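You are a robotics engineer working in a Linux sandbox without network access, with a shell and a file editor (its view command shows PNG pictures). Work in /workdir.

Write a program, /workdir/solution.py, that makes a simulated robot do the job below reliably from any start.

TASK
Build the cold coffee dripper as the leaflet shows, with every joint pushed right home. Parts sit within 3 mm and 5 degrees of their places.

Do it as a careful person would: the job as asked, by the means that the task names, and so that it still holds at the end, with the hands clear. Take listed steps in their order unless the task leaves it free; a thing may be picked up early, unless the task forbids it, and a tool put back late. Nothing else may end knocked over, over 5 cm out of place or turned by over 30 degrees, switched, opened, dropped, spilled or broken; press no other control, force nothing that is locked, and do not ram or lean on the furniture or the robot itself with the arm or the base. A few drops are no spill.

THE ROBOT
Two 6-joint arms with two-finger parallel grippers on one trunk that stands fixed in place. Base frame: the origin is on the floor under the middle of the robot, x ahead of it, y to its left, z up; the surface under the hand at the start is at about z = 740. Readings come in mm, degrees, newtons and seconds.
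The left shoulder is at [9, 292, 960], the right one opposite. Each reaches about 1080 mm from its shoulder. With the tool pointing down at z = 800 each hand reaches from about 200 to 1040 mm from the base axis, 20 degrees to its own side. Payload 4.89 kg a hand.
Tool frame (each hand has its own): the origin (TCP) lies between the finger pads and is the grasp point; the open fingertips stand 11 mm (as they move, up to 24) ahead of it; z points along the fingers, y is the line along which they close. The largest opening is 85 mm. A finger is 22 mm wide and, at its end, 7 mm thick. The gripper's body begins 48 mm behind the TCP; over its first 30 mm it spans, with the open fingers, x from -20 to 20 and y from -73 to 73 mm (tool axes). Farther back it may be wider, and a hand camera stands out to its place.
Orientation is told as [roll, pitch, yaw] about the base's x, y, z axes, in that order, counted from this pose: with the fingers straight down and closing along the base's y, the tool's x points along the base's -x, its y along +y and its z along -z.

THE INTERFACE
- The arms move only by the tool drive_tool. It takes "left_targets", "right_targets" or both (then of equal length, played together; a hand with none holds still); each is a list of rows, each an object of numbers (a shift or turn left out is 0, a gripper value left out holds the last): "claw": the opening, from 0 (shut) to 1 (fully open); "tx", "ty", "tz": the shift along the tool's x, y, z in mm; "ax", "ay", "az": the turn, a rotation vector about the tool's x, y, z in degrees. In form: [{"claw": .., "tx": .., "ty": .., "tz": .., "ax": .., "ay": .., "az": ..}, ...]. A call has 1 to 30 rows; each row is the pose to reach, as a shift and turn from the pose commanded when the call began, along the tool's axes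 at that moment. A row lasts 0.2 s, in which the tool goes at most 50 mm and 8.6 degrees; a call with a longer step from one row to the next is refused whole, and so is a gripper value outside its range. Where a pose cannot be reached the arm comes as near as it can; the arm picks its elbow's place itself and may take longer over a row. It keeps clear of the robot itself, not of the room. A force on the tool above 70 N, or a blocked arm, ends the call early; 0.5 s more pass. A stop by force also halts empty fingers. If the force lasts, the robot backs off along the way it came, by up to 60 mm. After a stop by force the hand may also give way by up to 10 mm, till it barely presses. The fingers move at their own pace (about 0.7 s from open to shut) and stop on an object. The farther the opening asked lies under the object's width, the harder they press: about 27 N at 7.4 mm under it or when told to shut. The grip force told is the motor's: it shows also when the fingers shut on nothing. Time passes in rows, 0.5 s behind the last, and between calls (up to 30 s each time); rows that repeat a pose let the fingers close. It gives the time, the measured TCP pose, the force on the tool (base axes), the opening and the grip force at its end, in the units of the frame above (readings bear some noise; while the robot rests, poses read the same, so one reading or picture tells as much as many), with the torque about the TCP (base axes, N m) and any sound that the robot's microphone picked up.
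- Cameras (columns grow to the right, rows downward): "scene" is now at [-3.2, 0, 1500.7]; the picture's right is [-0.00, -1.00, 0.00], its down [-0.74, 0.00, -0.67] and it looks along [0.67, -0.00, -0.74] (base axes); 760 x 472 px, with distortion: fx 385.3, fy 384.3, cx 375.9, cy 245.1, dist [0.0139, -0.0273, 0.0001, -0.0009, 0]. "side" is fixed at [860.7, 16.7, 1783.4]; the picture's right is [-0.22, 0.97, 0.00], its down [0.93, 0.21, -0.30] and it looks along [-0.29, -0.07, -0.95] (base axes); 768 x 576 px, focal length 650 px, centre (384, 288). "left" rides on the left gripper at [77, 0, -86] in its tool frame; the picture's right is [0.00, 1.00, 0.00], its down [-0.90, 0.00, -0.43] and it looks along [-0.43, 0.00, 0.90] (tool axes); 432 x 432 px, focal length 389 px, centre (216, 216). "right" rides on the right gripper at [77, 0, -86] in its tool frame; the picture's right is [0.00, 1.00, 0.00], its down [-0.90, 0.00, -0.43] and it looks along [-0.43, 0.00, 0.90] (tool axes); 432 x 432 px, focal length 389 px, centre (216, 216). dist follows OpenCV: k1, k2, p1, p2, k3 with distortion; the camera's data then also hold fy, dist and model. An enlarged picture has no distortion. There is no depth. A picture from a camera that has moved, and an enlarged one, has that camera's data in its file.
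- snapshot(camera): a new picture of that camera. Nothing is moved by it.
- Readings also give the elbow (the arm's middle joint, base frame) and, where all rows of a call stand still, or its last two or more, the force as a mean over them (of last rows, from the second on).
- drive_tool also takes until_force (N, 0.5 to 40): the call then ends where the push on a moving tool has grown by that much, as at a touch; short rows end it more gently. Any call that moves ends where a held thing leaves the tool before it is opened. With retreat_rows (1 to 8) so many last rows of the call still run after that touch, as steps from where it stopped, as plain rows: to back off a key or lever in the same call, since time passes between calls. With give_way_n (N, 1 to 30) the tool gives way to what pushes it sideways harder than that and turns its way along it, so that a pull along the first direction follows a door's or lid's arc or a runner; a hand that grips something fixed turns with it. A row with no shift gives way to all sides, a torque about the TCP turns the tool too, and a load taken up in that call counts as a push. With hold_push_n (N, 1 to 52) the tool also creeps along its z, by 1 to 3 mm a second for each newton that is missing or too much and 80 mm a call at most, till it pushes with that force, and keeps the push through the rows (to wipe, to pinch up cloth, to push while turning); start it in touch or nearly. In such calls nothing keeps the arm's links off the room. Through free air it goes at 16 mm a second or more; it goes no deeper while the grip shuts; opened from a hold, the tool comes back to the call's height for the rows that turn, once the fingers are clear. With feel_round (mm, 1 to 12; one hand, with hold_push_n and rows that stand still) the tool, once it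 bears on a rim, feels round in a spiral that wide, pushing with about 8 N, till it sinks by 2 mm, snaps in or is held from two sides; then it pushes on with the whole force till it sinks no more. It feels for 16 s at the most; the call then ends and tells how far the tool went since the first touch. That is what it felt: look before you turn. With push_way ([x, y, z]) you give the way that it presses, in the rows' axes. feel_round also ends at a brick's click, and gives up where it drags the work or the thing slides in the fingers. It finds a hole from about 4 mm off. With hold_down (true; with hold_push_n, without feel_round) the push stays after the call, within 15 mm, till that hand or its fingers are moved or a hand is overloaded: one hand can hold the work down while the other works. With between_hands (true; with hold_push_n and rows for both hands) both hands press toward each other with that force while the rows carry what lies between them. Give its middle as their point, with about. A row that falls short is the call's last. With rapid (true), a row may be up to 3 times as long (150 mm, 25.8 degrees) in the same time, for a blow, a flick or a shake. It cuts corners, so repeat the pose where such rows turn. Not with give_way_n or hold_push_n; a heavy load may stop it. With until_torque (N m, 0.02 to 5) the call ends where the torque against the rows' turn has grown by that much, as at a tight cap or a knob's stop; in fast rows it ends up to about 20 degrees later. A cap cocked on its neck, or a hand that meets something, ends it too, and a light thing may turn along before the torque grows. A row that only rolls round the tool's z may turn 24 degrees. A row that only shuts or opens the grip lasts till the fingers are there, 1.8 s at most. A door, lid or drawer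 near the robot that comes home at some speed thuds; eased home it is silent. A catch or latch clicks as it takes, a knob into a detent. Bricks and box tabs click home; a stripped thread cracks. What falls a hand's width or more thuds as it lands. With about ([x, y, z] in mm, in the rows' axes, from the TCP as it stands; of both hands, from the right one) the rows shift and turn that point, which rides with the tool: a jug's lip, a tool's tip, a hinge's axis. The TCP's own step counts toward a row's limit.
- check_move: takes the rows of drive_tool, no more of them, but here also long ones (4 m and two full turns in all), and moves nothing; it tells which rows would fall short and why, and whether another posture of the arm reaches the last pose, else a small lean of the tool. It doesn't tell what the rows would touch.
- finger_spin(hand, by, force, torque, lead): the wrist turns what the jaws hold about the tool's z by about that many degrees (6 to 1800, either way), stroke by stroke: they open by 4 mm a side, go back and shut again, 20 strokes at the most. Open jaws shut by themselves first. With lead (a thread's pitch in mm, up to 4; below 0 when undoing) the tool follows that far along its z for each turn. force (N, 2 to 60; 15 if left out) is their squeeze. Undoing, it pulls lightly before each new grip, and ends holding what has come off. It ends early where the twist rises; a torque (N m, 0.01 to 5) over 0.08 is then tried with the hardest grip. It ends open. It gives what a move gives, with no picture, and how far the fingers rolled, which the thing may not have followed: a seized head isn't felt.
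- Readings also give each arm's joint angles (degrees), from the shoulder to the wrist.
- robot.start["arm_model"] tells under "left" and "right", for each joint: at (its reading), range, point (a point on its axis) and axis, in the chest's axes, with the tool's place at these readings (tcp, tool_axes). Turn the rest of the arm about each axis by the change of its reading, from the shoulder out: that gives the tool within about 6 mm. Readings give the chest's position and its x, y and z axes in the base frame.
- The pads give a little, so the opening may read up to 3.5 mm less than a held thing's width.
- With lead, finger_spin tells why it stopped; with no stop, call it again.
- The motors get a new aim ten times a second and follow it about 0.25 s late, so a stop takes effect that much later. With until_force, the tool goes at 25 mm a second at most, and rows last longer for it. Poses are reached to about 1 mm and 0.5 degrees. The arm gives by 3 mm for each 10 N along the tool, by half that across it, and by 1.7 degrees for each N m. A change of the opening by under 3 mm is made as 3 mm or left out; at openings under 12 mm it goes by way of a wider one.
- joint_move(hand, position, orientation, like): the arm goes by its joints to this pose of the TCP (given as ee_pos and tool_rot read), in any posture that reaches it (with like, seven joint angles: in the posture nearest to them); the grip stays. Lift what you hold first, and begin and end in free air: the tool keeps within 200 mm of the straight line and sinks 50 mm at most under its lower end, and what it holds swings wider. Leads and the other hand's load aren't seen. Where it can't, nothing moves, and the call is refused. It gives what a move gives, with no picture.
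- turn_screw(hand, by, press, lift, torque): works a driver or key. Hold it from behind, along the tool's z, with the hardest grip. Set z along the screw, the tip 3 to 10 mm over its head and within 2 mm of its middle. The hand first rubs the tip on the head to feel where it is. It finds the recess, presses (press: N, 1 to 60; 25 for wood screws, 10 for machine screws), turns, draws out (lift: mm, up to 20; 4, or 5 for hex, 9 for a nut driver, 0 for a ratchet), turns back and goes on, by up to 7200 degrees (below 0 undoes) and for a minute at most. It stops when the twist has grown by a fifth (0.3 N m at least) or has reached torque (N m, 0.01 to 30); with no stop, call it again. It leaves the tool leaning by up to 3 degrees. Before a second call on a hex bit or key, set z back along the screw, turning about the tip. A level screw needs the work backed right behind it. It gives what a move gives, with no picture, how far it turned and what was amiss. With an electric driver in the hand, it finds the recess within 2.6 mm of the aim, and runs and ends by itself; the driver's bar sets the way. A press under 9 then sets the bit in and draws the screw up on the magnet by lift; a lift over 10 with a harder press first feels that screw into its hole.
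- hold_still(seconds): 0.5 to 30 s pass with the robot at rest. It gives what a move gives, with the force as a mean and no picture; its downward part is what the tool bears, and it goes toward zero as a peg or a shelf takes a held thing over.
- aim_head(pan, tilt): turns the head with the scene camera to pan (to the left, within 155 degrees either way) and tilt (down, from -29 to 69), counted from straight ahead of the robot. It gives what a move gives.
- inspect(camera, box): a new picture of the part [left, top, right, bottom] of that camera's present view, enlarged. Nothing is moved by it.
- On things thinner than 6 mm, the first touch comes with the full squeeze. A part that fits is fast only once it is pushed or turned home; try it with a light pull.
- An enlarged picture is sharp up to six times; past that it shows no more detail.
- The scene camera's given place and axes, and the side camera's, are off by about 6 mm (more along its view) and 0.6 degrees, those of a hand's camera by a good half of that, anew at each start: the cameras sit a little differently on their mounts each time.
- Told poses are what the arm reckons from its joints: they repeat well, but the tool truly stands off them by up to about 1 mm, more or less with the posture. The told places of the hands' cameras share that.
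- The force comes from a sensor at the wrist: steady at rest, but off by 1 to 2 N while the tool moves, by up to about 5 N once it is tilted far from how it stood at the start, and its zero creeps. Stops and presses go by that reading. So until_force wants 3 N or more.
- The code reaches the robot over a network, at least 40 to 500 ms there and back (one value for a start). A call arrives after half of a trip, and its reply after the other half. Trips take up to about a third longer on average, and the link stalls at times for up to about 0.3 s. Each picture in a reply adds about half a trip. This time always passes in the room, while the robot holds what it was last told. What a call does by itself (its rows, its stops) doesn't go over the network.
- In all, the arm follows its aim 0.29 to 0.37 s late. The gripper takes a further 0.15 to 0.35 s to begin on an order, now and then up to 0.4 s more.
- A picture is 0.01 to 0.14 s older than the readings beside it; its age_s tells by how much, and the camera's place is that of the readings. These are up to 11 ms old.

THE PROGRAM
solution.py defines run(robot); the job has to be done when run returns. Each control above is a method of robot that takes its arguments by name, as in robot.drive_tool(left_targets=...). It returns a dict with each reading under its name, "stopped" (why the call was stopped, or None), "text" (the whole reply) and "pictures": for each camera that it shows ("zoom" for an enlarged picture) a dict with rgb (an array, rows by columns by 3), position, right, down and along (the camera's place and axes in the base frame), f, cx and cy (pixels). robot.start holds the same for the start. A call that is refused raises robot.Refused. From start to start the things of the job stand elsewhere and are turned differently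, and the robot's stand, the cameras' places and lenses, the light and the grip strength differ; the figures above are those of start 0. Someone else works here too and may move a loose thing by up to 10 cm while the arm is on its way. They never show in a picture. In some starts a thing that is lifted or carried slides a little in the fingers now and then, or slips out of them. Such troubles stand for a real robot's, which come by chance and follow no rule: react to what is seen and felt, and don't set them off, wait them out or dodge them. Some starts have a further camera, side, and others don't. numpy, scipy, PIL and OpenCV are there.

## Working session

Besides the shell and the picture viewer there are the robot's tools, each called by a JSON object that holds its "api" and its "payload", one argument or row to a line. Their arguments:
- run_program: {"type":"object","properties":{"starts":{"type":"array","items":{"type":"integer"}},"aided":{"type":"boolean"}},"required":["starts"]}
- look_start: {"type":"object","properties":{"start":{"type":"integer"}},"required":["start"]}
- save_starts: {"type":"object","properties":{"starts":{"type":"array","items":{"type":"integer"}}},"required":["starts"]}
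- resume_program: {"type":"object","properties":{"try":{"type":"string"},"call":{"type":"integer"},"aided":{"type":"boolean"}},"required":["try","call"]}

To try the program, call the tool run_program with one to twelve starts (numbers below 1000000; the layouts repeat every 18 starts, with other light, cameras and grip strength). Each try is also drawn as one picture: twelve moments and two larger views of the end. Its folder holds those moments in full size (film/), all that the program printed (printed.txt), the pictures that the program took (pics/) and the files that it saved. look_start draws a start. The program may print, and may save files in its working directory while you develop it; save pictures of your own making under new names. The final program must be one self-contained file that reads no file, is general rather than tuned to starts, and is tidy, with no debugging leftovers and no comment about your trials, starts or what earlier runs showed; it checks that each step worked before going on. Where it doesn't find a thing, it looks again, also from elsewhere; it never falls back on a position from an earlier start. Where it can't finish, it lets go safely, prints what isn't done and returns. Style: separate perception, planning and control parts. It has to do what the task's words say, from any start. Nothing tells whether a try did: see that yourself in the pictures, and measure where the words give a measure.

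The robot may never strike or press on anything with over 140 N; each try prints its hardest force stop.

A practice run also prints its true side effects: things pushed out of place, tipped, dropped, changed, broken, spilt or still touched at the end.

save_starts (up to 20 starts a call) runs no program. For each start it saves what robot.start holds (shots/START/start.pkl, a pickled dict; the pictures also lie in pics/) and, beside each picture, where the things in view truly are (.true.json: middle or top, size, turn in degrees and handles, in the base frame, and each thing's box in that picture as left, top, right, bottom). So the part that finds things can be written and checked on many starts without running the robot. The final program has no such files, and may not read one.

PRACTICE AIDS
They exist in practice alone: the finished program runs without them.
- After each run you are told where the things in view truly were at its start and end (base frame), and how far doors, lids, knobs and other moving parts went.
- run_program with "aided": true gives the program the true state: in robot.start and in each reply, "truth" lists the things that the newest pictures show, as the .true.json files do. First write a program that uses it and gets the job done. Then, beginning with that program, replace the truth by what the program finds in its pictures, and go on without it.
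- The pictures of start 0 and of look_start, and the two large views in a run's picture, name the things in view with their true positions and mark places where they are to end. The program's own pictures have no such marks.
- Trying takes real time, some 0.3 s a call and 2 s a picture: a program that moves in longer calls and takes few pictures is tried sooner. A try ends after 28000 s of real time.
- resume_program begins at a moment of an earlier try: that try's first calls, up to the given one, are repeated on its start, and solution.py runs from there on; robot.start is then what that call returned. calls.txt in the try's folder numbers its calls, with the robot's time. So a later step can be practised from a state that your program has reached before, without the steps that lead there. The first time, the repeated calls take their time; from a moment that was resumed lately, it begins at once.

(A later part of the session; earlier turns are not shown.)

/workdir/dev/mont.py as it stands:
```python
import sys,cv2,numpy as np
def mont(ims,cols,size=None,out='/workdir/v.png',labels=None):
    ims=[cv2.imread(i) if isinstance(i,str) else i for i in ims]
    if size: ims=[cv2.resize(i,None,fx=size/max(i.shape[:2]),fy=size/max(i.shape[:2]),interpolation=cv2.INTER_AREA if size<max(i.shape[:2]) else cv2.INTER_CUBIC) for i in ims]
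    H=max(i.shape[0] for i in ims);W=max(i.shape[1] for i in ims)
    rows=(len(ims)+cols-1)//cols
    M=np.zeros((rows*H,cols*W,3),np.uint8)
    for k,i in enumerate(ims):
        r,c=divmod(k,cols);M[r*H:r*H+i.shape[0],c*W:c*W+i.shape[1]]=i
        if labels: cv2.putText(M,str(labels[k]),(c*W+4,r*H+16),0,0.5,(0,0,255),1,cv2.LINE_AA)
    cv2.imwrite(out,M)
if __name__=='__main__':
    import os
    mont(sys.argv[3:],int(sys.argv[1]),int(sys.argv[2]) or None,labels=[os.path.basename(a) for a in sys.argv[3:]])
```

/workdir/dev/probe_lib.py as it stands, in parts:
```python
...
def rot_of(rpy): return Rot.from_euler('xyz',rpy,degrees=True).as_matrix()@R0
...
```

View /workdir/v.png

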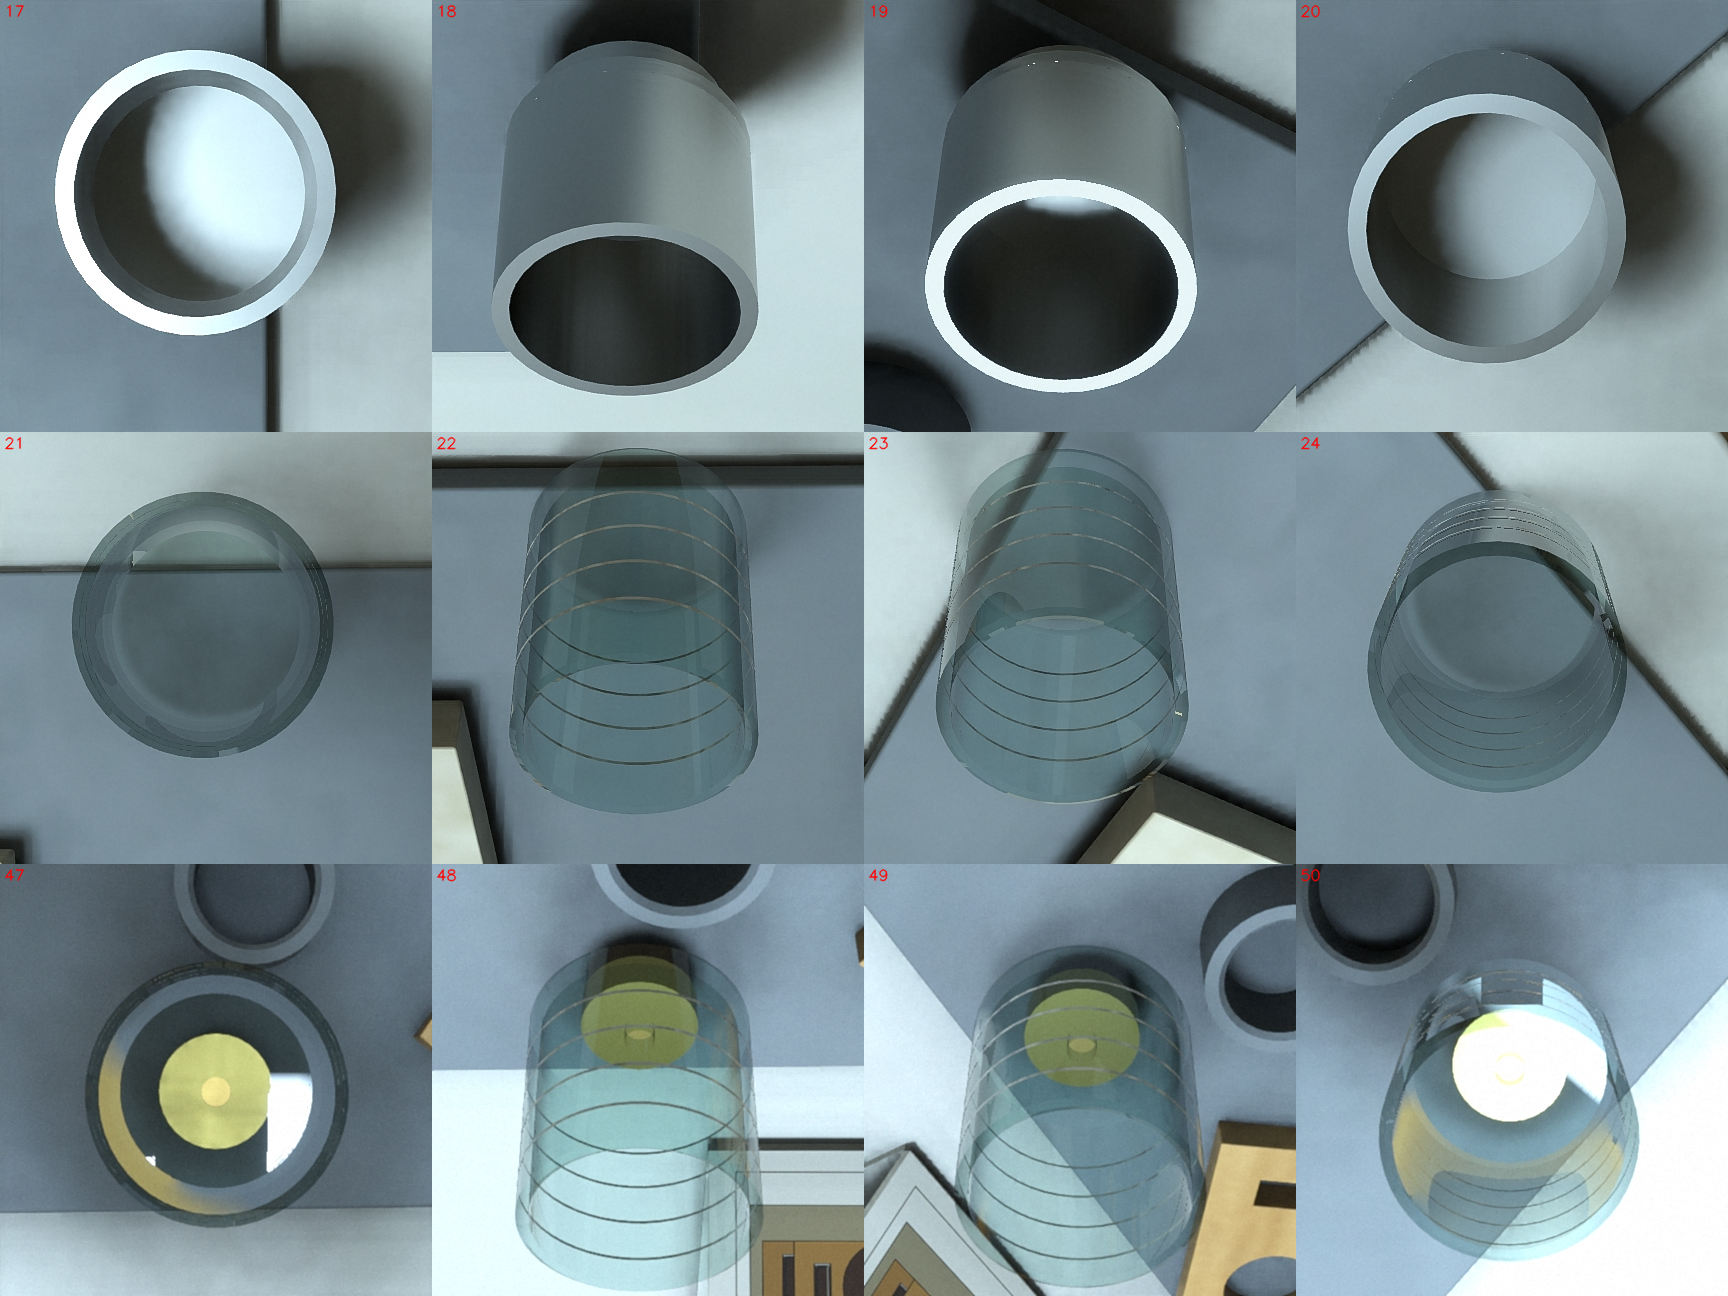

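View /workdir/v2.png

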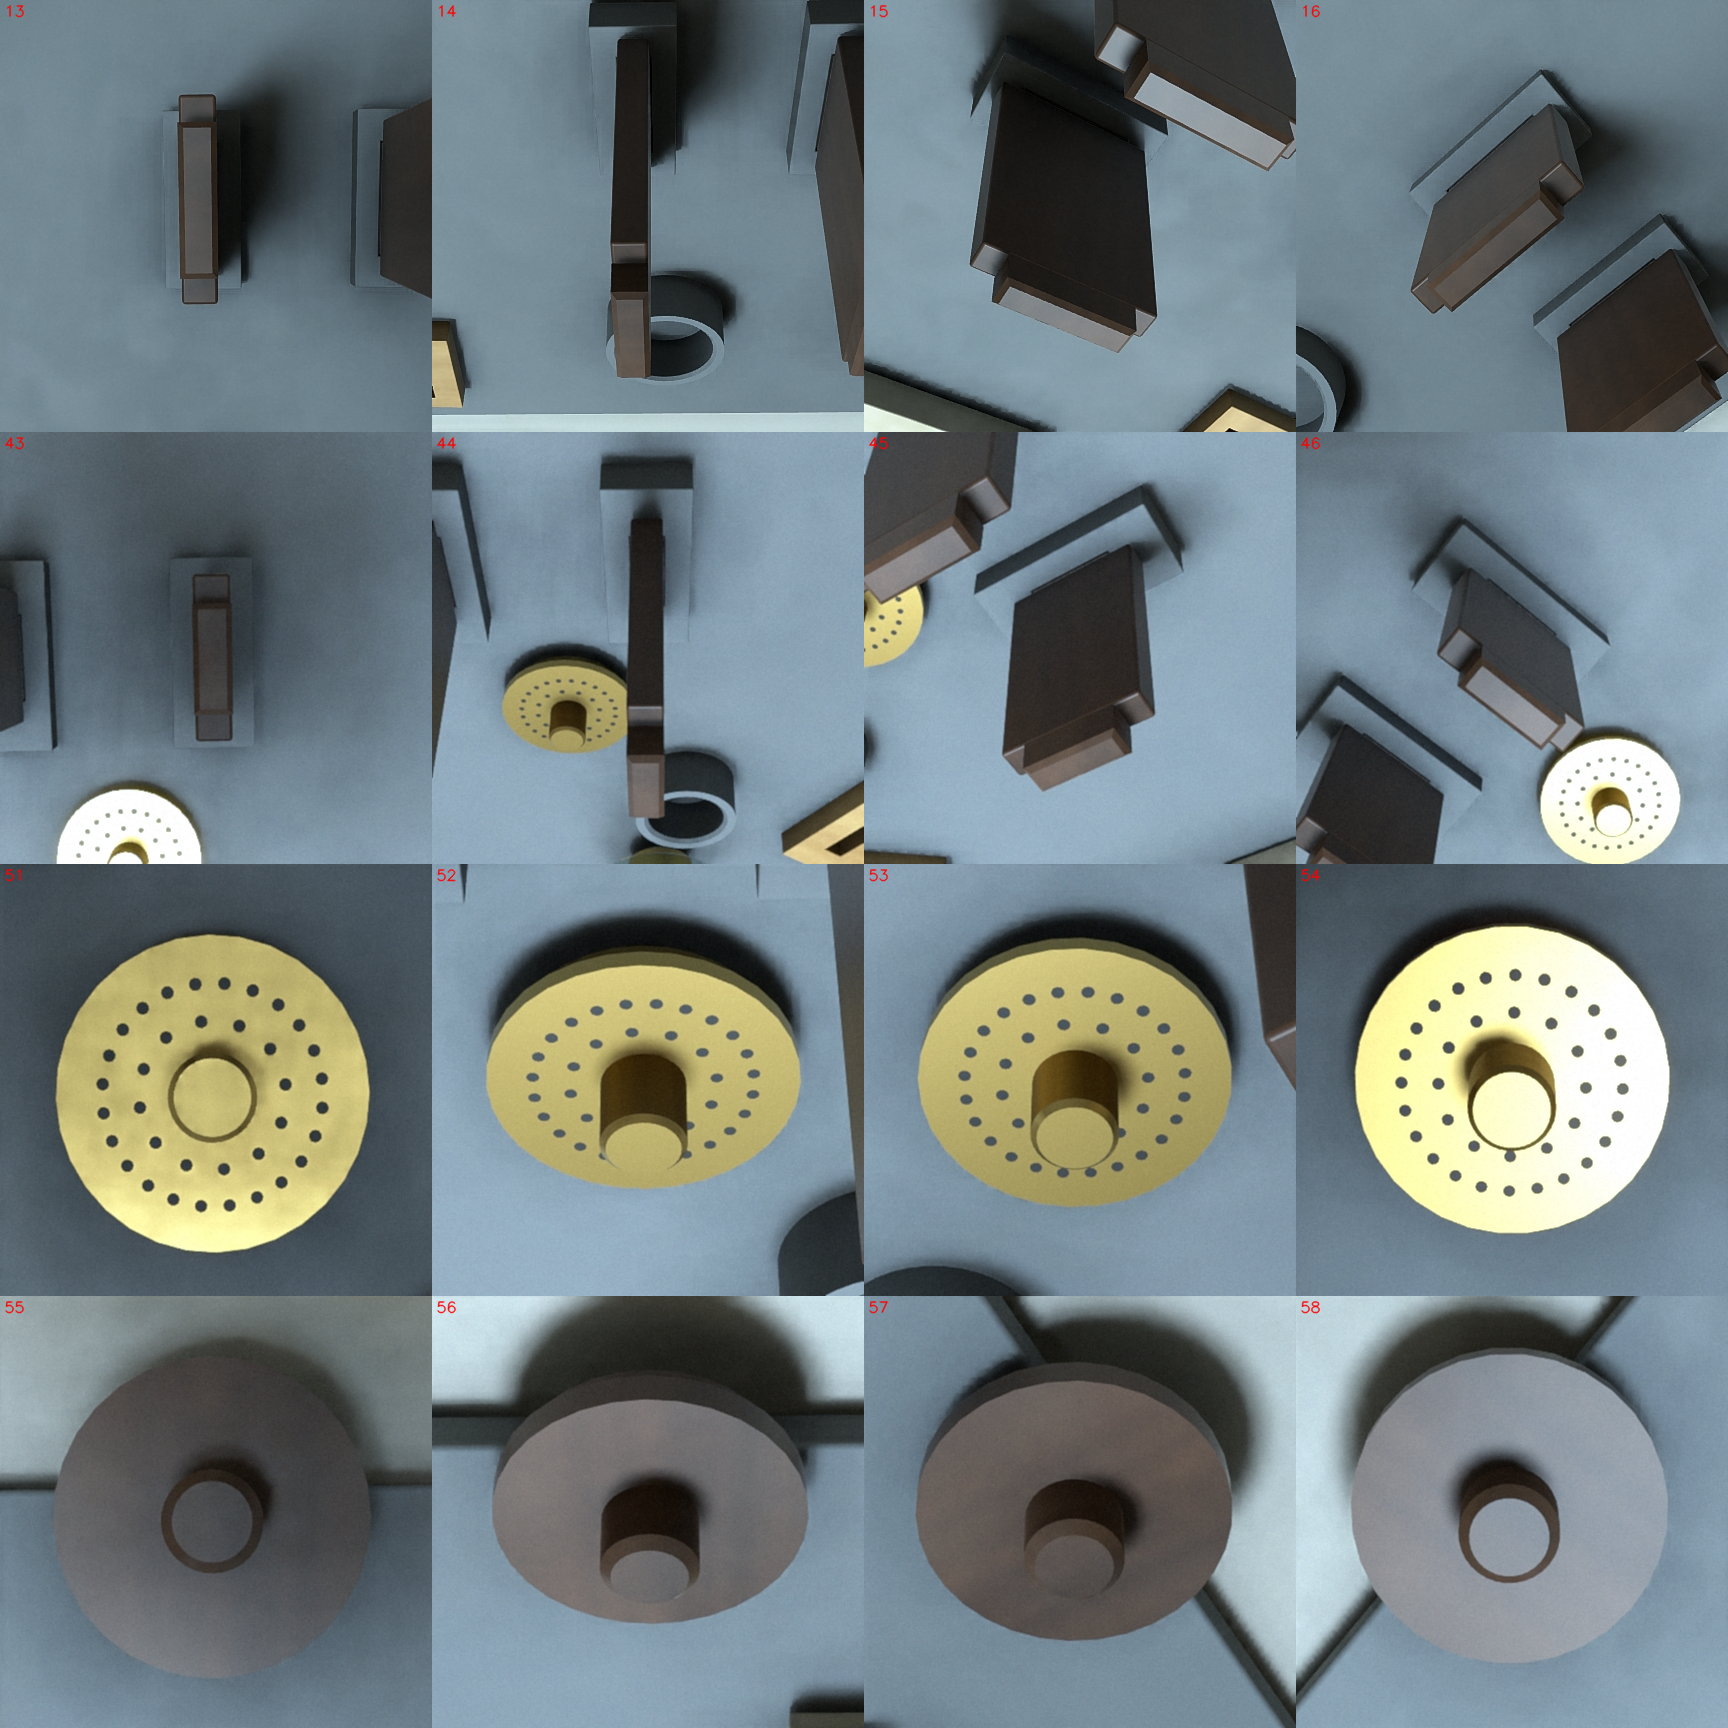

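View /workdir/v3.png

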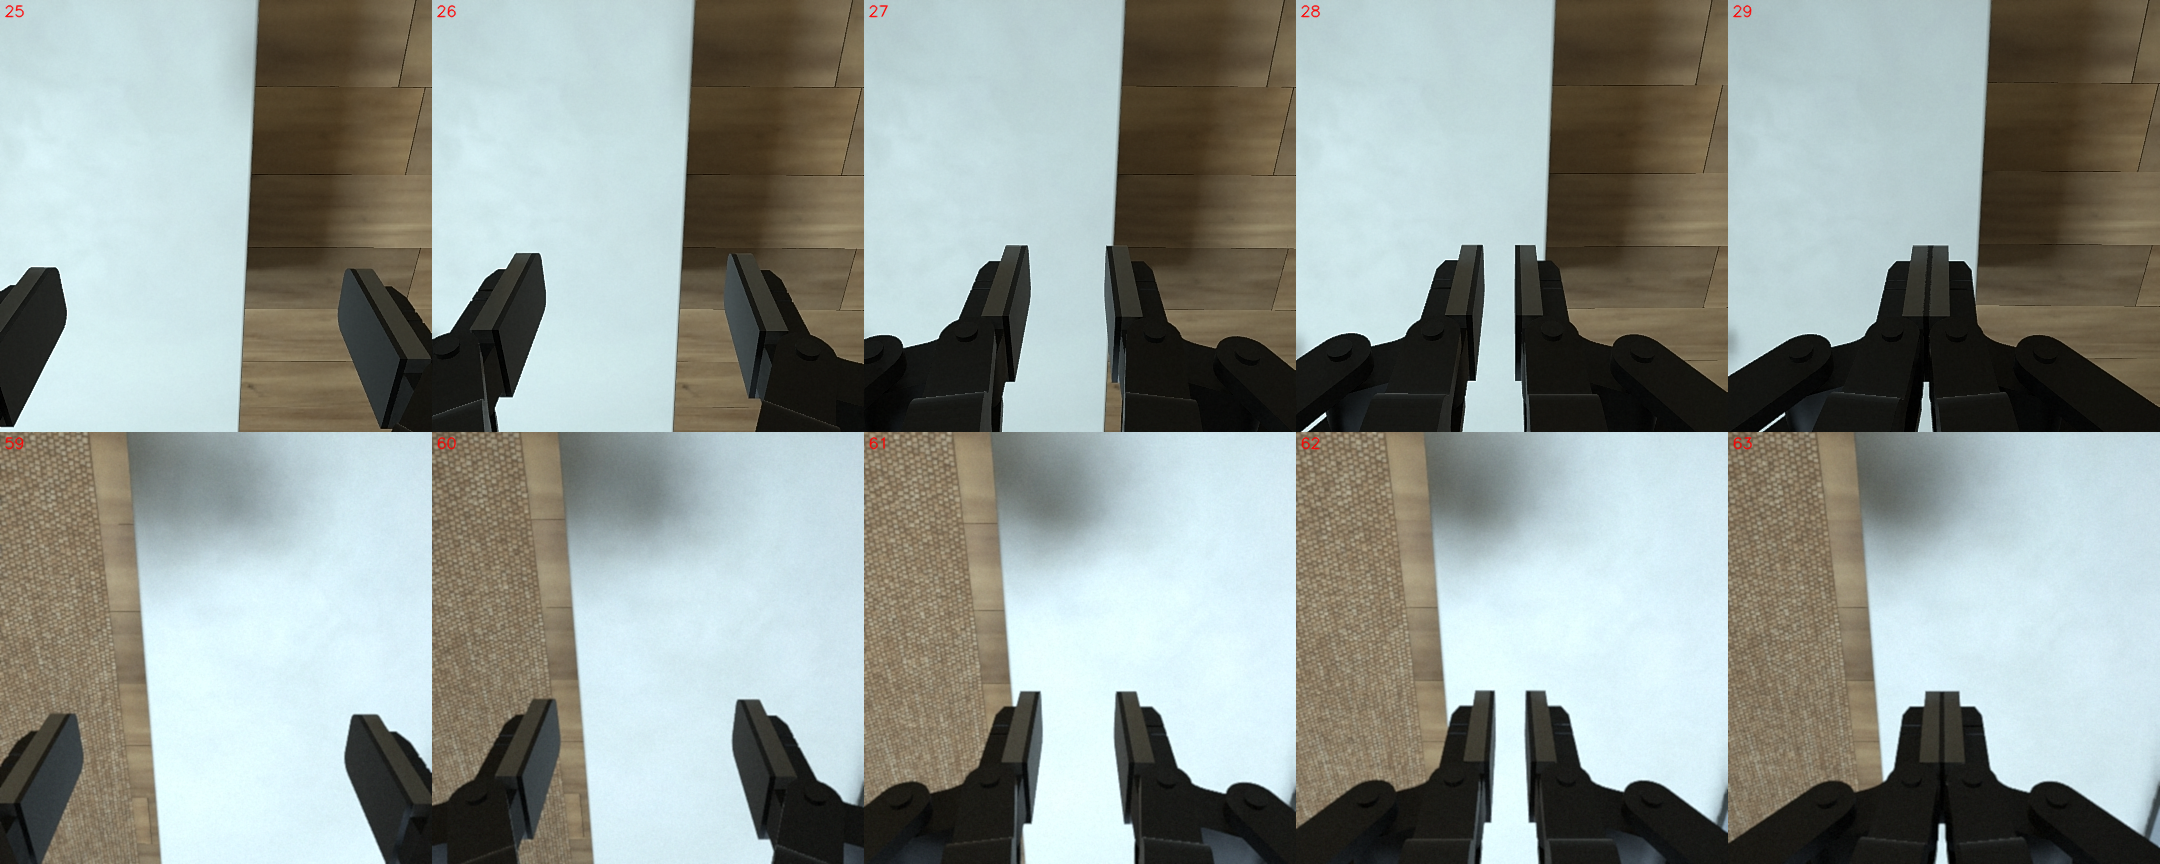

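```bash
mkdir -p /workdir/src; cd /workdir; cat > dev/core0.py <<'E'
import numpy as np, cv2
from scipy.spatial.transform import Rotation
def pose(position=(0,0,0), rotation=np.eye(3)):
    T=np.eye(4); T[:3,:3]=rotation; T[:3,3]=position; return T
def turn(v): return Rotation.from_rotvec(v,degrees=True).as_matrix()
def twist(v): return pose(v[:3],turn(v[3:6]))
def inv(T): return pose(-T[:3,:3].T@T[:3,3],T[:3,:3].T)
def apply(T,P): return np.asarray(P,float)@T[:3,:3].T+T[:3,3]
def rect(hx,hy,z,cy=0):
    c=[(-hx,cy-hy,z),(hx,cy-hy,z),(hx,cy+hy,z),(-hx,cy+hy,z)]
    return [(c[i],c[(i+1)%4]) for i in range(4)]
def posts(hx,hy,z0,z1,cy=0):
    return [((x,cy+y,z0),(x,cy+y,z1)) for x in(-hx,hx) for y in(-hy,hy)]
class Solid:
    lines=();circles=();walls=();clear=False
    def outline(s,eye,gap=2.5):
        P=[];D=[];I=[];k=0
        for a,b in s.lines:
            a,b=np.array(a,float),np.array(b,float);L=np.linalg.norm(b-a);n=max(2,int(L/gap+.37))
            t=(np.arange(n)+1)/(n+1);P.append(a+t[:,None]*(b-a));D.append(np.tile((b-a)/L,(n,1)));I+=[k]*n;k+=1
        for r,z in s.circles:
            n=max(16,int(2*np.pi*r/gap+.37));a=np.arange(n)*2*np.pi/n
            P.append(np.c_[r*np.cos(a),r*np.sin(a),np.full(n,z)]);D.append(np.c_[-np.sin(a),np.cos(a),np.zeros(n)]);I+=[k]*n;k+=1
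        for r,z0,z1 in s.walls:
            d=np.hypot(*eye[:2])
            if d>r*1.5:
                n=max(2,int((z1-z0)/gap+.37));z=z0+(z1-z0)*(np.arange(n)+1)/(n+1)
                for sg in(-1,1):
                    a=np.arctan2(eye[1],eye[0])+sg*np.arccos(r/d)
                    P.append(np.c_[np.full(n,r*np.cos(a)),np.full(n,r*np.sin(a)),z]);D.append(np.tile([0,0,1.],(n,1)));I+=[k]*n
            k+=1
        return np.vstack(P),np.vstack(D),np.array(I)
    def visible(s,P,eye):
        if s.clear: return np.ones(len(P),bool)
        u=eye-P;u/=np.linalg.norm(u,axis=1)[:,None]
        st=np.r_[0.5,1,1.5,np.arange(2,20,1.),np.arange(20,130,2.5)]
        return ~s.contains(P[:,None]+u[:,None]*st[:,None]).any(1)
class Plate(Solid):
    def __init__(s,hx,hy,h,r,rd,slots):
        s.hx,s.hy,s.h,s.r,s.rd,s.slots=hx,hy,h,r,rd,slots
        s.lines=rect(hx,hy,h)+rect(hx,hy,0)+posts(hx,hy,0,h)
        for cy,sx,sy,d in slots:
            for g in(-1,1): s.lines+=rect(sx,sy,h,g*cy)+rect(sx,sy,h-d,g*cy)
        s.circles=[(r,h),(r,h-rd)]
    def contains(s,P,e=0.05):
        x,y,z=np.abs(P[...,0]),np.abs(P[...,1]),P[...,2]
        m=(x<s.hx-e)&(y<s.hy-e)&(z>e)&(z<s.h-e)&~((np.hypot(x,y)<s.r+e)&(z>s.h-s.rd-e))
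        for cy,sx,sy,d in s.slots: m&=~((x<sx+e)&(np.abs(y-cy)<sy+e)&(z>s.h-d-e))
        return m
class Upright(Solid):
    def __init__(s,hw,ht,tw,z0,z1,h,c):
        s.hw,s.ht,s.tw,s.z0,s.z1,s.h,s.c=hw,ht,tw,z0,z1,h,c
        s.lines=posts(hw,ht,z0,z1)+posts(tw,ht,z1,h-c)+rect(tw,ht,h-c)+rect(tw-c,ht-c,h)+posts(tw,ht,c,z0)+rect(tw,ht,c)
        for z in(z0,z1):
            for g in(-1,1):
                s.lines+=[((g*hw,-ht,z),(g*hw,ht,z)),((g*tw,-ht,z),(g*hw,-ht,z)),((g*tw,ht,z),(g*hw,ht,z))]
    def contains(s,P,e=0.05):
        x,y,z=np.abs(P[...,0]),np.abs(P[...,1]),P[...,2]
        cut=np.maximum(0,s.c-np.minimum(z,s.h-z))
        return (y<s.ht-cut-e)&(((x<s.tw-cut-e)&(z>e)&(z<s.h-e))|((x<s.hw-e)&(z>s.z0+e)&(z<s.z1-e)))
class Turned(Solid):
    def __init__(s,steps,circles,bore=None,clear=False):
        s.walls=steps;s.circles=circles;s.bore=bore;s.clear=clear
    def contains(s,P,e=0.1):
        r,z=np.hypot(P[...,0],P[...,1]),P[...,2];m=np.zeros(r.shape,bool)
        for R,a,b in s.walls: m|=(r<R-e)&(z>a+e)&(z<b-e)
        if s.bore: m&=~((r<s.bore[0]+e)&(z>s.bore[1]-e))
        return m
class View:
    def __init__(s,pic):
        s.rgb=pic['rgb'];s.f,s.c=pic['f'],np.array([pic['cx'],pic['cy']])
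        R=np.array([pic['right'],pic['down'],pic['along']]).T;u,_,vt=np.linalg.svd(R)
        s.told=pose(pic['position'],u@vt);s.T=s.told
        s.img=cv2.GaussianBlur(np.sqrt(s.rgb.astype(np.float32)+8),(0,0),0.8)
    def pix(s,Pc): return Pc[...,:2]/Pc[...,2:]*s.f+s.c
    def search(s,uv,n,reach):
        o=np.arange(-reach-1,reach+1.01,0.5);t=np.c_[-n[:,1],n[:,0]];prof=0
        for a in(-2,0,2):
            q=(uv+a*t-0.5)[:,None]+n[:,None]*o[:,None]
            prof=prof+cv2.remap(s.img,q[...,0].astype(np.float32),q[...,1].astype(np.float32),cv2.INTER_LINEAR,borderMode=cv2.BORDER_REPLICATE)/3
        g=np.linalg.norm(prof[:,2:]-prof[:,:-2],axis=2);o=o[1:-1]
        pk=(g[:,1:-1]>=g[:,:-2])&(g[:,1:-1]>g[:,2:])&(g[:,1:-1]>0.1)
        sc=np.where(pk,np.sqrt(g[:,1:-1])*np.exp(-0.5*(o[1:-1]/(0.7*reach))**2),0)
        j=sc.argmax(1)+1;i=np.arange(len(j));a,b,c=g[i,j-1],g[i,j],g[i,j+1]
        return o[j]+0.25*(a-c)/np.minimum(a-2*b+c,-1e-6),np.where(sc.max(1)>0,b,0)
def gn(views,model,x0,reaches,prior=None,verbose=False):
    """model(x)-> (solid,[camera_from_part per view])"""
    x=np.array(x0,float)
    for reach in reaches:
        sol,Ms=model(x);C=[]
        for v,M in zip(views,Ms):
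            eye=inv(M)[:3,3];P,D,I=sol.outline(eye);uv=v.pix(apply(M,P));d=v.pix(apply(M,P+0.1*D))-uv
            ln=np.linalg.norm(d,axis=1);n=np.c_[d[:,1],-d[:,0]]/ln[:,None]
            H,W=v.rgb.shape[:2];ok=sol.visible(P,eye)&(uv>3).all(1)&(uv<[W-3,H-3]).all(1)
            if getattr(v,'mask',None) is not None: ok&=v.mask(uv)
            off,g=v.search(uv,n,reach)
            C.append((eye,ok&(g>0),n,uv+n*off[:,None],np.minimum(g,1),I,ok,uv))
        def res(x):
            sol,Ms=model(x)
            return np.concatenate([(((v.pix(apply(M,sol.outline(c[0])[0]))-c[3])*c[2]).sum(1))[c[1]] for v,M,c in zip(views,Ms,C)])
        r=res(x);J=np.array([(res(x+1e-4*e)-r)/1e-4 for e in np.eye(len(x))]).T
        w0=np.concatenate([c[4][c[1]] for c in C]);dx=np.zeros(len(x));Pw=np.diag(1/np.array(prior if prior is not None else np.full(len(x),100.))**2)
        for it in range(8):
            w=w0/(1+((r+J@dx)/max(0.4,reach*0.15))**2)
            dx=-np.linalg.solve(J.T@(J*w[:,None])+Pw,J.T@(w*r)+Pw@(x-x0))
        x+=dx;e=r+J@dx
    out=[];k=0
    for c in C:
        m=c[1].sum();out.append(dict(e=e[k:k+m],I=c[5][c[1]],uv=c[7][c[6]],q=c[3][c[1]],n=c[6].sum()));k+=m
    return x,out
def draw(v,o,s=1):
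    im=cv2.resize(np.ascontiguousarray(v.rgb[...,::-1]),None,fx=s,fy=s,interpolation=cv2.INTER_CUBIC)
    for p in o['uv']: cv2.circle(im,tuple((p*s*16-8).astype(int)),12,(0,0,255),-1,cv2.LINE_AA,4)
    for p,e in zip(o['q'],o['e']):
        if abs(e)<0.8: cv2.circle(im,tuple((p*s*16-8).astype(int)),12,(0,255,0),-1,cv2.LINE_AA,4)
    return im
E
cat > dev/t3.py <<'E'
import pickle,sys
sys.path.insert(0,'dev')
from core0 import *
from mont import mont
from probe_lib import rot_of
np.set_printoptions(precision=3,suppress=True,linewidth=170)
L=pickle.load(open('runs/004_start0/log.pkl','rb'))
out={}
for h in('left','right'):
    E=[e for e in L if e['tag']=='base' and e['cam']==h];V=[View(e['pic']) for e in E]
    def model(x):
        sol=Plate(52,88,22,x[10],x[11],[(x[12],x[13],x[14],x[15])])
        T=pose(x[:3],turn([0,0,x[3]]));return sol,[inv(v.told@twist(x[4:10]))@T for v in V]
    x0=[645,-47,750,1,0,0,0,0,0,0,29.5,5,62,20.5,5.4,12]
    x,o=gn(V,model,x0,[25,20,12,8],prior=[9]*10+[.001]*6)
    x,o=gn(V,model,x,[5,4,3,2,2])
    print(h,x,[round(float(np.median(abs(a['e']))),2) for a in o])
    out[h]=x
    sol,Ms=model(x);ims=[]
    for v,M,e in zip(V,Ms,E):
        T=pose(x[:3],turn([0,0,x[3]]))
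        y,oo=gn([v],lambda y:(sol,[M@twist(y)]),np.zeros(6),[3,2,2])
        y2,_=gn([v],lambda y:(sol,[M@twist([*y[:3],0,0,y[3]])]),np.zeros(4),[3,2,2])
        s=e['state'];Tt=pose(s[h+'_ee_pos'],rot_of(s[h+'_tool_rot']))
        print(y,y2,round(float(np.median(abs(oo[0]['e']))),2),'told-tool',v.told[:3,3]-apply(Tt,[77,0,-86]),s[h+'_tool_rot'])
        ims.append(draw(v,oo[0]))
    if h=='left': mont(ims[:8],4)
pickle.dump(out,open('dev/cal0.pkl','wb'))
E
python3 dev/t3.py
```

```text
left [645.178 -47.907 749.463   0.898   3.974   4.987   0.43    0.057   0.063  -0.165  30.017   6.993  62.152  20.474   5.57   13.995] [0.16, 0.42, 0.33, 0.21, 0.23, 0.34, 0.28, 0.3, 0.27]
[-0.015  0.021 -0.15   0.078  0.028  0.023] [-0.005  0.022 -0.158  0.008] 0.17 told-tool [ 0.7 -1.1 -0.3] [0.0, 0.0, 0.0]
[-0.281 -0.181  0.199  0.105  0.034  0.039] [-0.286 -0.197  0.257  0.02 ] 0.13 told-tool [ 0.403 -0.975  0.   ] [0.1, 0.0, 59.8]
[ 0.138  0.196 -0.124  0.14  -0.124 -0.002] [ 0.115  0.175 -0.064  0.026] 0.13 told-tool [ 0.686 -0.824  0.   ] [0.1, 0.0, 119.9]
[-0.165  0.053  0.176  0.078  0.115  0.011] [-0.127  0.026  0.092  0.004] 0.11 told-tool [ 0.603 -1.125 -0.2  ] [-0.1, 0.0, -59.8]
[ 0.169 -0.084  0.105 -0.051 -0.428  0.06 ] [ 0.053 -0.094  0.039  0.031] 0.13 told-tool [ 0.575 -1.254  0.066] [0.0, 0.1, -120.0]
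[ 0.091  0.236 -0.028  0.118 -0.091 -0.045] [ 0.069  0.228 -0.041 -0.032] 0.12 told-tool [ 0.526 -0.95  -0.167] [-0.1, 24.8, 0.0]
[-0.227 -0.044  0.3    0.156  0.103  0.103] [-0.083 -0.036  0.219 -0.004] 0.13 told-tool [ 0.492 -0.9    0.044] [0.0, -24.7, 0.0]
[ 0.18  -0.045 -0.664  0.013 -0.017 -0.006] [ 0.169 -0.047 -0.647 -0.009] 0.25 told-tool [ 0.896 -1.322  0.111] [0.1, -0.6, -0.2]
[-0.11  -0.075  0.268  0.194  0.289  0.018] [-0.054 -0.058  0.2   -0.011] 0.15 told-tool [ 0.698 -0.834 -0.135] [-0.2, 0.4, 0.2]
right [644.809 -47.179 758.896  -1.072   3.342   4.256 -12.456   0.212  -0.704   1.66   29.941   6.077  62.102  20.439   5.434  14.421] [0.27, 0.24, 0.2, 0.2, 0.17, 0.21, 0.25, 0.25, 0.19]
[ 0.008  0.141  0.093  0.081 -0.13  -0.019] [-0.045  0.138  0.163 -0.035] 0.24 told-tool [-0.5   -0.534  0.2  ] [0.0, 0.0, -0.1]
[-0.039 -0.117  0.278  0.009 -0.196 -0.039] [-0.093 -0.13   0.335 -0.035] 0.16 told-tool [-0.247 -0.474  0.   ] [0.1, 0.0, 60.1]
[ 0.108  0.05   0.045  0.234 -0.187 -0.074] [ 0.076 -0.001  0.132 -0.039] 0.12 told-tool [-0.494 -0.462  0.   ] [0.1, 0.0, 120.4]
[ 0.084 -0.077  0.131  0.057 -0.233 -0.003] [-0.014 -0.075  0.016  0.007] 0.14 told-tool [-0.527 -0.643  0.601] [0.2, 0.0, -163.2]
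[ 0.084 -0.007  0.088  0.045 -0.199 -0.009] [ 0.    -0.007 -0.018  0.003] 0.13 told-tool [-0.727 -0.743  0.301] [0.2, 0.0, -163.2]
[ 0.038  0.037 -0.103  0.08  -0.236 -0.008] [-0.053  0.032 -0.218  0.007] 0.15 told-tool [-0.659 -0.684  0.138] [0.7, 0.2, -162.8]
[ 0.036  0.102  0.15   0.003 -0.172  0.037] [-0.029  0.104  0.064  0.044] 0.17 told-tool [-0.759 -0.684  0.538] [0.7, 0.2, -162.8]
[-0.029 -0.06  -0.035 -0.042 -0.234  0.052] [-0.116 -0.057 -0.163  0.044] 0.18 told-tool [-0.31  -0.638  0.282] [1.1, 0.1, -162.3]
[ 0.187 -0.044 -0.164  0.073 -0.27   0.007] [ 0.081 -0.048 -0.305  0.025] 0.12 told-tool [-0.51  -0.538 -0.218] [1.1, 0.1, -162.3]
```

View /workdir/v.png

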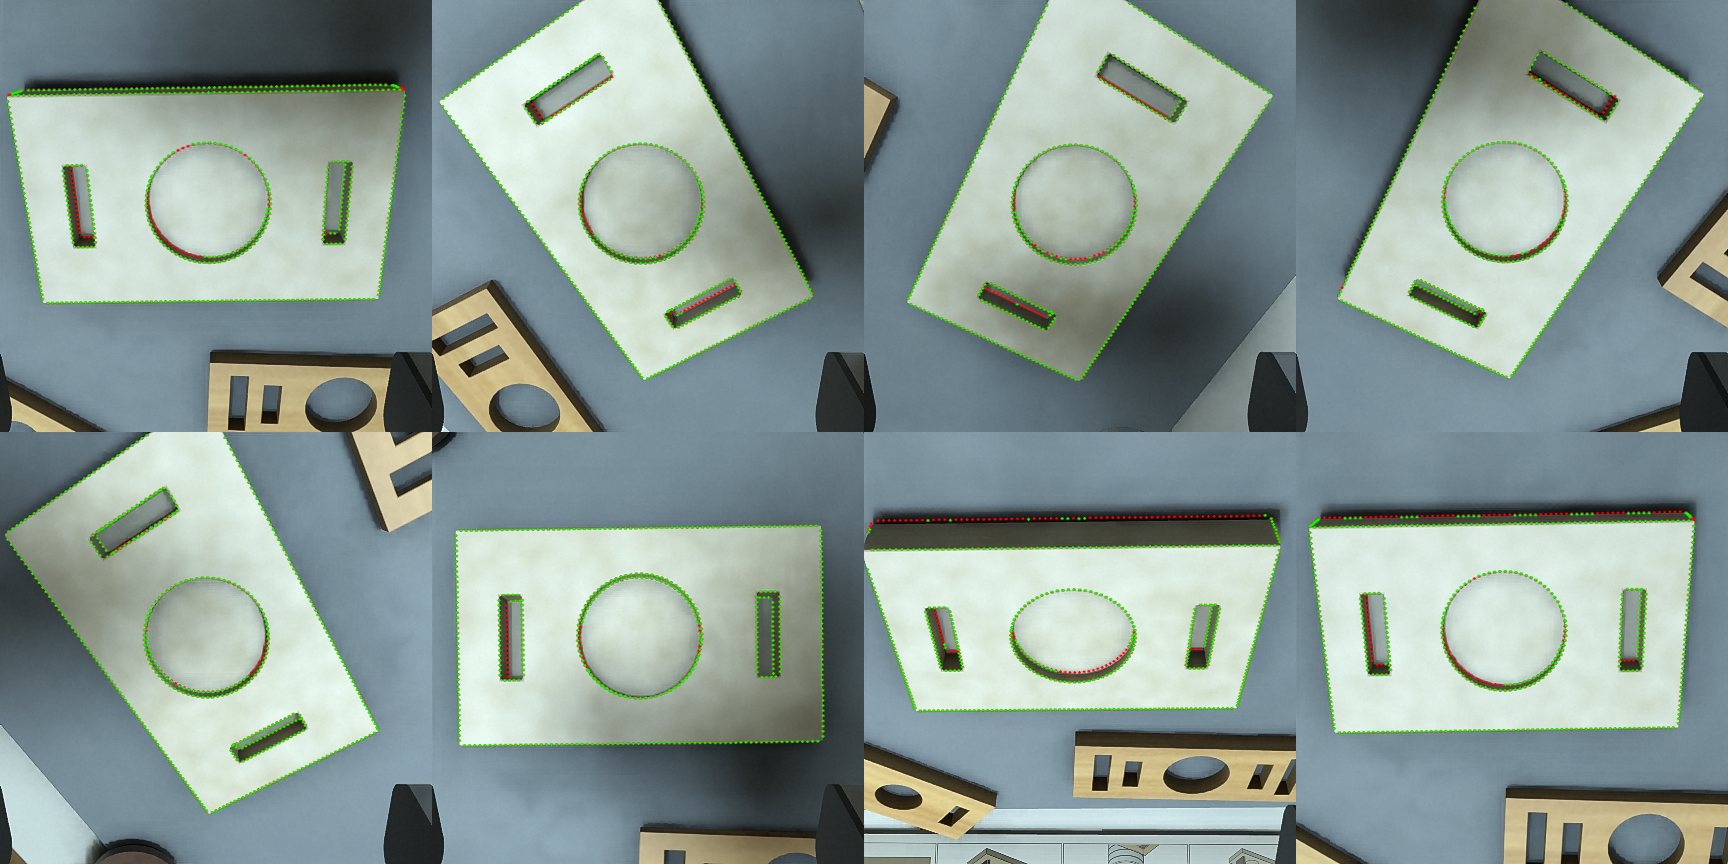

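```bash
cd /workdir; cat > dev/t4.py <<'E'
import pickle,sys
sys.path.insert(0,'dev')
from core0 import *
from mont import mont
np.set_printoptions(precision=2,suppress=True,linewidth=170)
L=pickle.load(open('runs/004_start0/log.pkl','rb'))
cal={'left':pickle.load(open('dev/cal0.pkl','rb'))['left'][4:10]}
E=[e for e in L if e['tag']=='base' and e['cam']=='right'];V=[View(e['pic']) for e in E]
sol=Plate(52,88,22,30,6,[(62,20.5,5.5,14)])
x,o=gn(V,lambda x:(sol,[inv(v.told@twist(x[4:10]))@pose(x[:3],turn([0,0,x[3]])) for v in V]),[645,-47,750,0.9,0,0,0,0,0,0],[20,12,8,4,2,2],prior=[9,9,.001,.001,9,9,9,9,9,9]);print(x)
cal['right']=x[4:10];pickle.dump(cal,open('dev/cal.pkl','wb'))
ims=[]
def meas(tag,p0,make,s0,sp,tilt=False,sel=None):
    E=[e for e in L if e['tag']==tag];V=[View(e['pic']) for e in E]
    def model(x):
        T=pose(x[:3],turn([x[4],x[5],0])@turn([0,0,x[3]]));return make(*x[6:]),[inv(v.told@twist(cal[e['cam']]))@T for v,e in zip(V,E)]
    x0=np.r_[p0,0,0,s0];pp=[9,9,.3,9 if tilt is not None else .001]+[2 if tilt else .001]*2
    x,o=gn(V,model,x0,[10,8,6],prior=pp+[.001]*len(s0))
    x,o=gn(V,model,x,[8,6,5,4,3,2,2],prior=pp+list(sp))
    print(tag,x[:6],x[6:],[round(float(np.median(abs(a['e']))),2) for a in o])
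    ims.extend(draw(v,a) for v,a in list(zip(V,o))[1:3])
meas('wide plank',[773,33,750,-2],lambda r,a,b,c,d,e,f:Plate(29,80,12,r,12,[(a,b,c,12),(d,e,f,12)]),[21,62,20.5,5.5,42,14.5,5.5],[3]*7)
meas('narrow plank',[801,-168,750,-36],lambda r,a,b,c:Plate(29,60,12,r,12,[(a,b,c,12)]),[15,42,14.5,5.5],[3]*4)
meas('tall upright',[610,203,751,1],Upright,[28,5,20,12,100,111,1.4],[1,1,1,.001,1,.5,1],True)
meas('short upright',[619,-297,751,1],Upright,[22,5,14,12,88,99,1.4],[1,1,1,.001,1,.5,1],True)
meas('filter cup',[735,330,750,0],lambda R,r,h,z,rs:Turned([(R,z,h),(rs,0,z)],[(R,h),(r,h),(R,z),(rs,0)],(r,z+3)),[25.5,22,65,13,20],[1,1,1,2,2],None)
meas('coffee beaker',[528,95,750,0],lambda R,r,h,a,b,c,d:Turned([(R,0,h)],[(R,h),(r,h),(R,0),(R,a),(R,b),(R,c),(R,d)],None,True),[29,26,72,14.4,27,40,53],[1,1,1,2,2,2,2],None)
meas('drip tank',[804,-290,750,0],lambda R,r,h,z,rs,zz:Turned([(R,z,h),(rs,0,z)],[(R,h),(r,h),(R,z),(rs,0),(rs,zz)],None,True),[29,26,85,13,15,15],[1,1,1,2,2,2],None)
meas('drip spreader',[692,-327,750,0],lambda R,z0,z1,k,h,c:Turned([(R,z0,z1),(k,z1,h-c)],[(R,z0),(R,z1),(k,z1),(k,h-c),(k-c,h)]),[25.5,6,9,7,24,1],[1,2,2,1,1,1],None)
meas('drip tank lid',[523,-167,750,0],lambda R,z0,z1,k,h,c:Turned([(R,z0,z1),(k,z1,h-c)],[(R,z0),(R,z1),(k,z1),(k,h-c),(k-c,h)]),[29,6,12,9,27,1.8],[1,2,2,1,1,1],None)
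mont(ims[:8],4);mont(ims[8:],5,out='v2.png')
E
python3 dev/t4.py
```

```text
[644.8  -47.08 750.     0.9    0.39   0.18  -4.38   0.17   0.15  -0.12]
wide plank [773.75  31.39 749.9   -1.99   0.     0.  ] [21.61 62.18 20.41  5.39 42.13 14.4   5.37] [0.27, 0.31, 0.49, 0.13]
narrow plank [ 800.99 -168.02  750.11  -36.53    0.     -0.  ] [16.07 42.1  14.36  5.32] [nan, nan, 0.83, 0.2]
tall upright [610.21 201.65 751.71   0.93   0.11   0.11] [ 27.63   5.    20.03  12.    99.72 111.19   1.46] [0.24, 0.16, 0.38, 0.31]
short upright [ 619.2  -297.74  752.23    1.08   -0.06    0.04] [21.53  4.9  14.   12.   87.56 99.04  1.38] [0.51, 0.47, 0.24, 0.36]
filter cup [735.5  328.67 750.23  -0.    -0.     0.  ] [25.55 22.14 64.97 13.02 19.98] [0.88, 0.76, 0.78, 0.19]
coffee beaker [528.54  93.96 751.32  -0.     0.     0.  ] [29.06 25.99 69.93 16.82 28.92 40.96 53.  ] [0.66, 0.42, 0.4, 0.18]
drip tank [ 804.23 -290.34  750.29   -0.     -0.     -0.  ] [29.   25.99 84.83 13.93 15.62 19.64] [0.37, 0.77, 0.43, 0.3]
drip spreader [ 691.96 -327.44  751.58   -0.     -0.     -0.  ] [25.57  6.1   9.14  6.99 23.11  0.95] [0.31, 0.59, 0.27, 0.53]
drip tank lid [ 523.03 -167.29  751.44   -0.     -0.     -0.  ] [29.03  6.13 12.17  9.   26.15  1.96] [0.29, 0.95, 0.28, 0.22]
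numpy/_core/fromnumeric.py:3860: RuntimeWarning: Mean of empty slice.
  return _methods._mean(a, axis=axis, dtype=dtype,
numpy/_core/_methods.py:144: RuntimeWarning: invalid value encountered in scalar divide
  ret = ret.dtype.type(ret / rcount)
```

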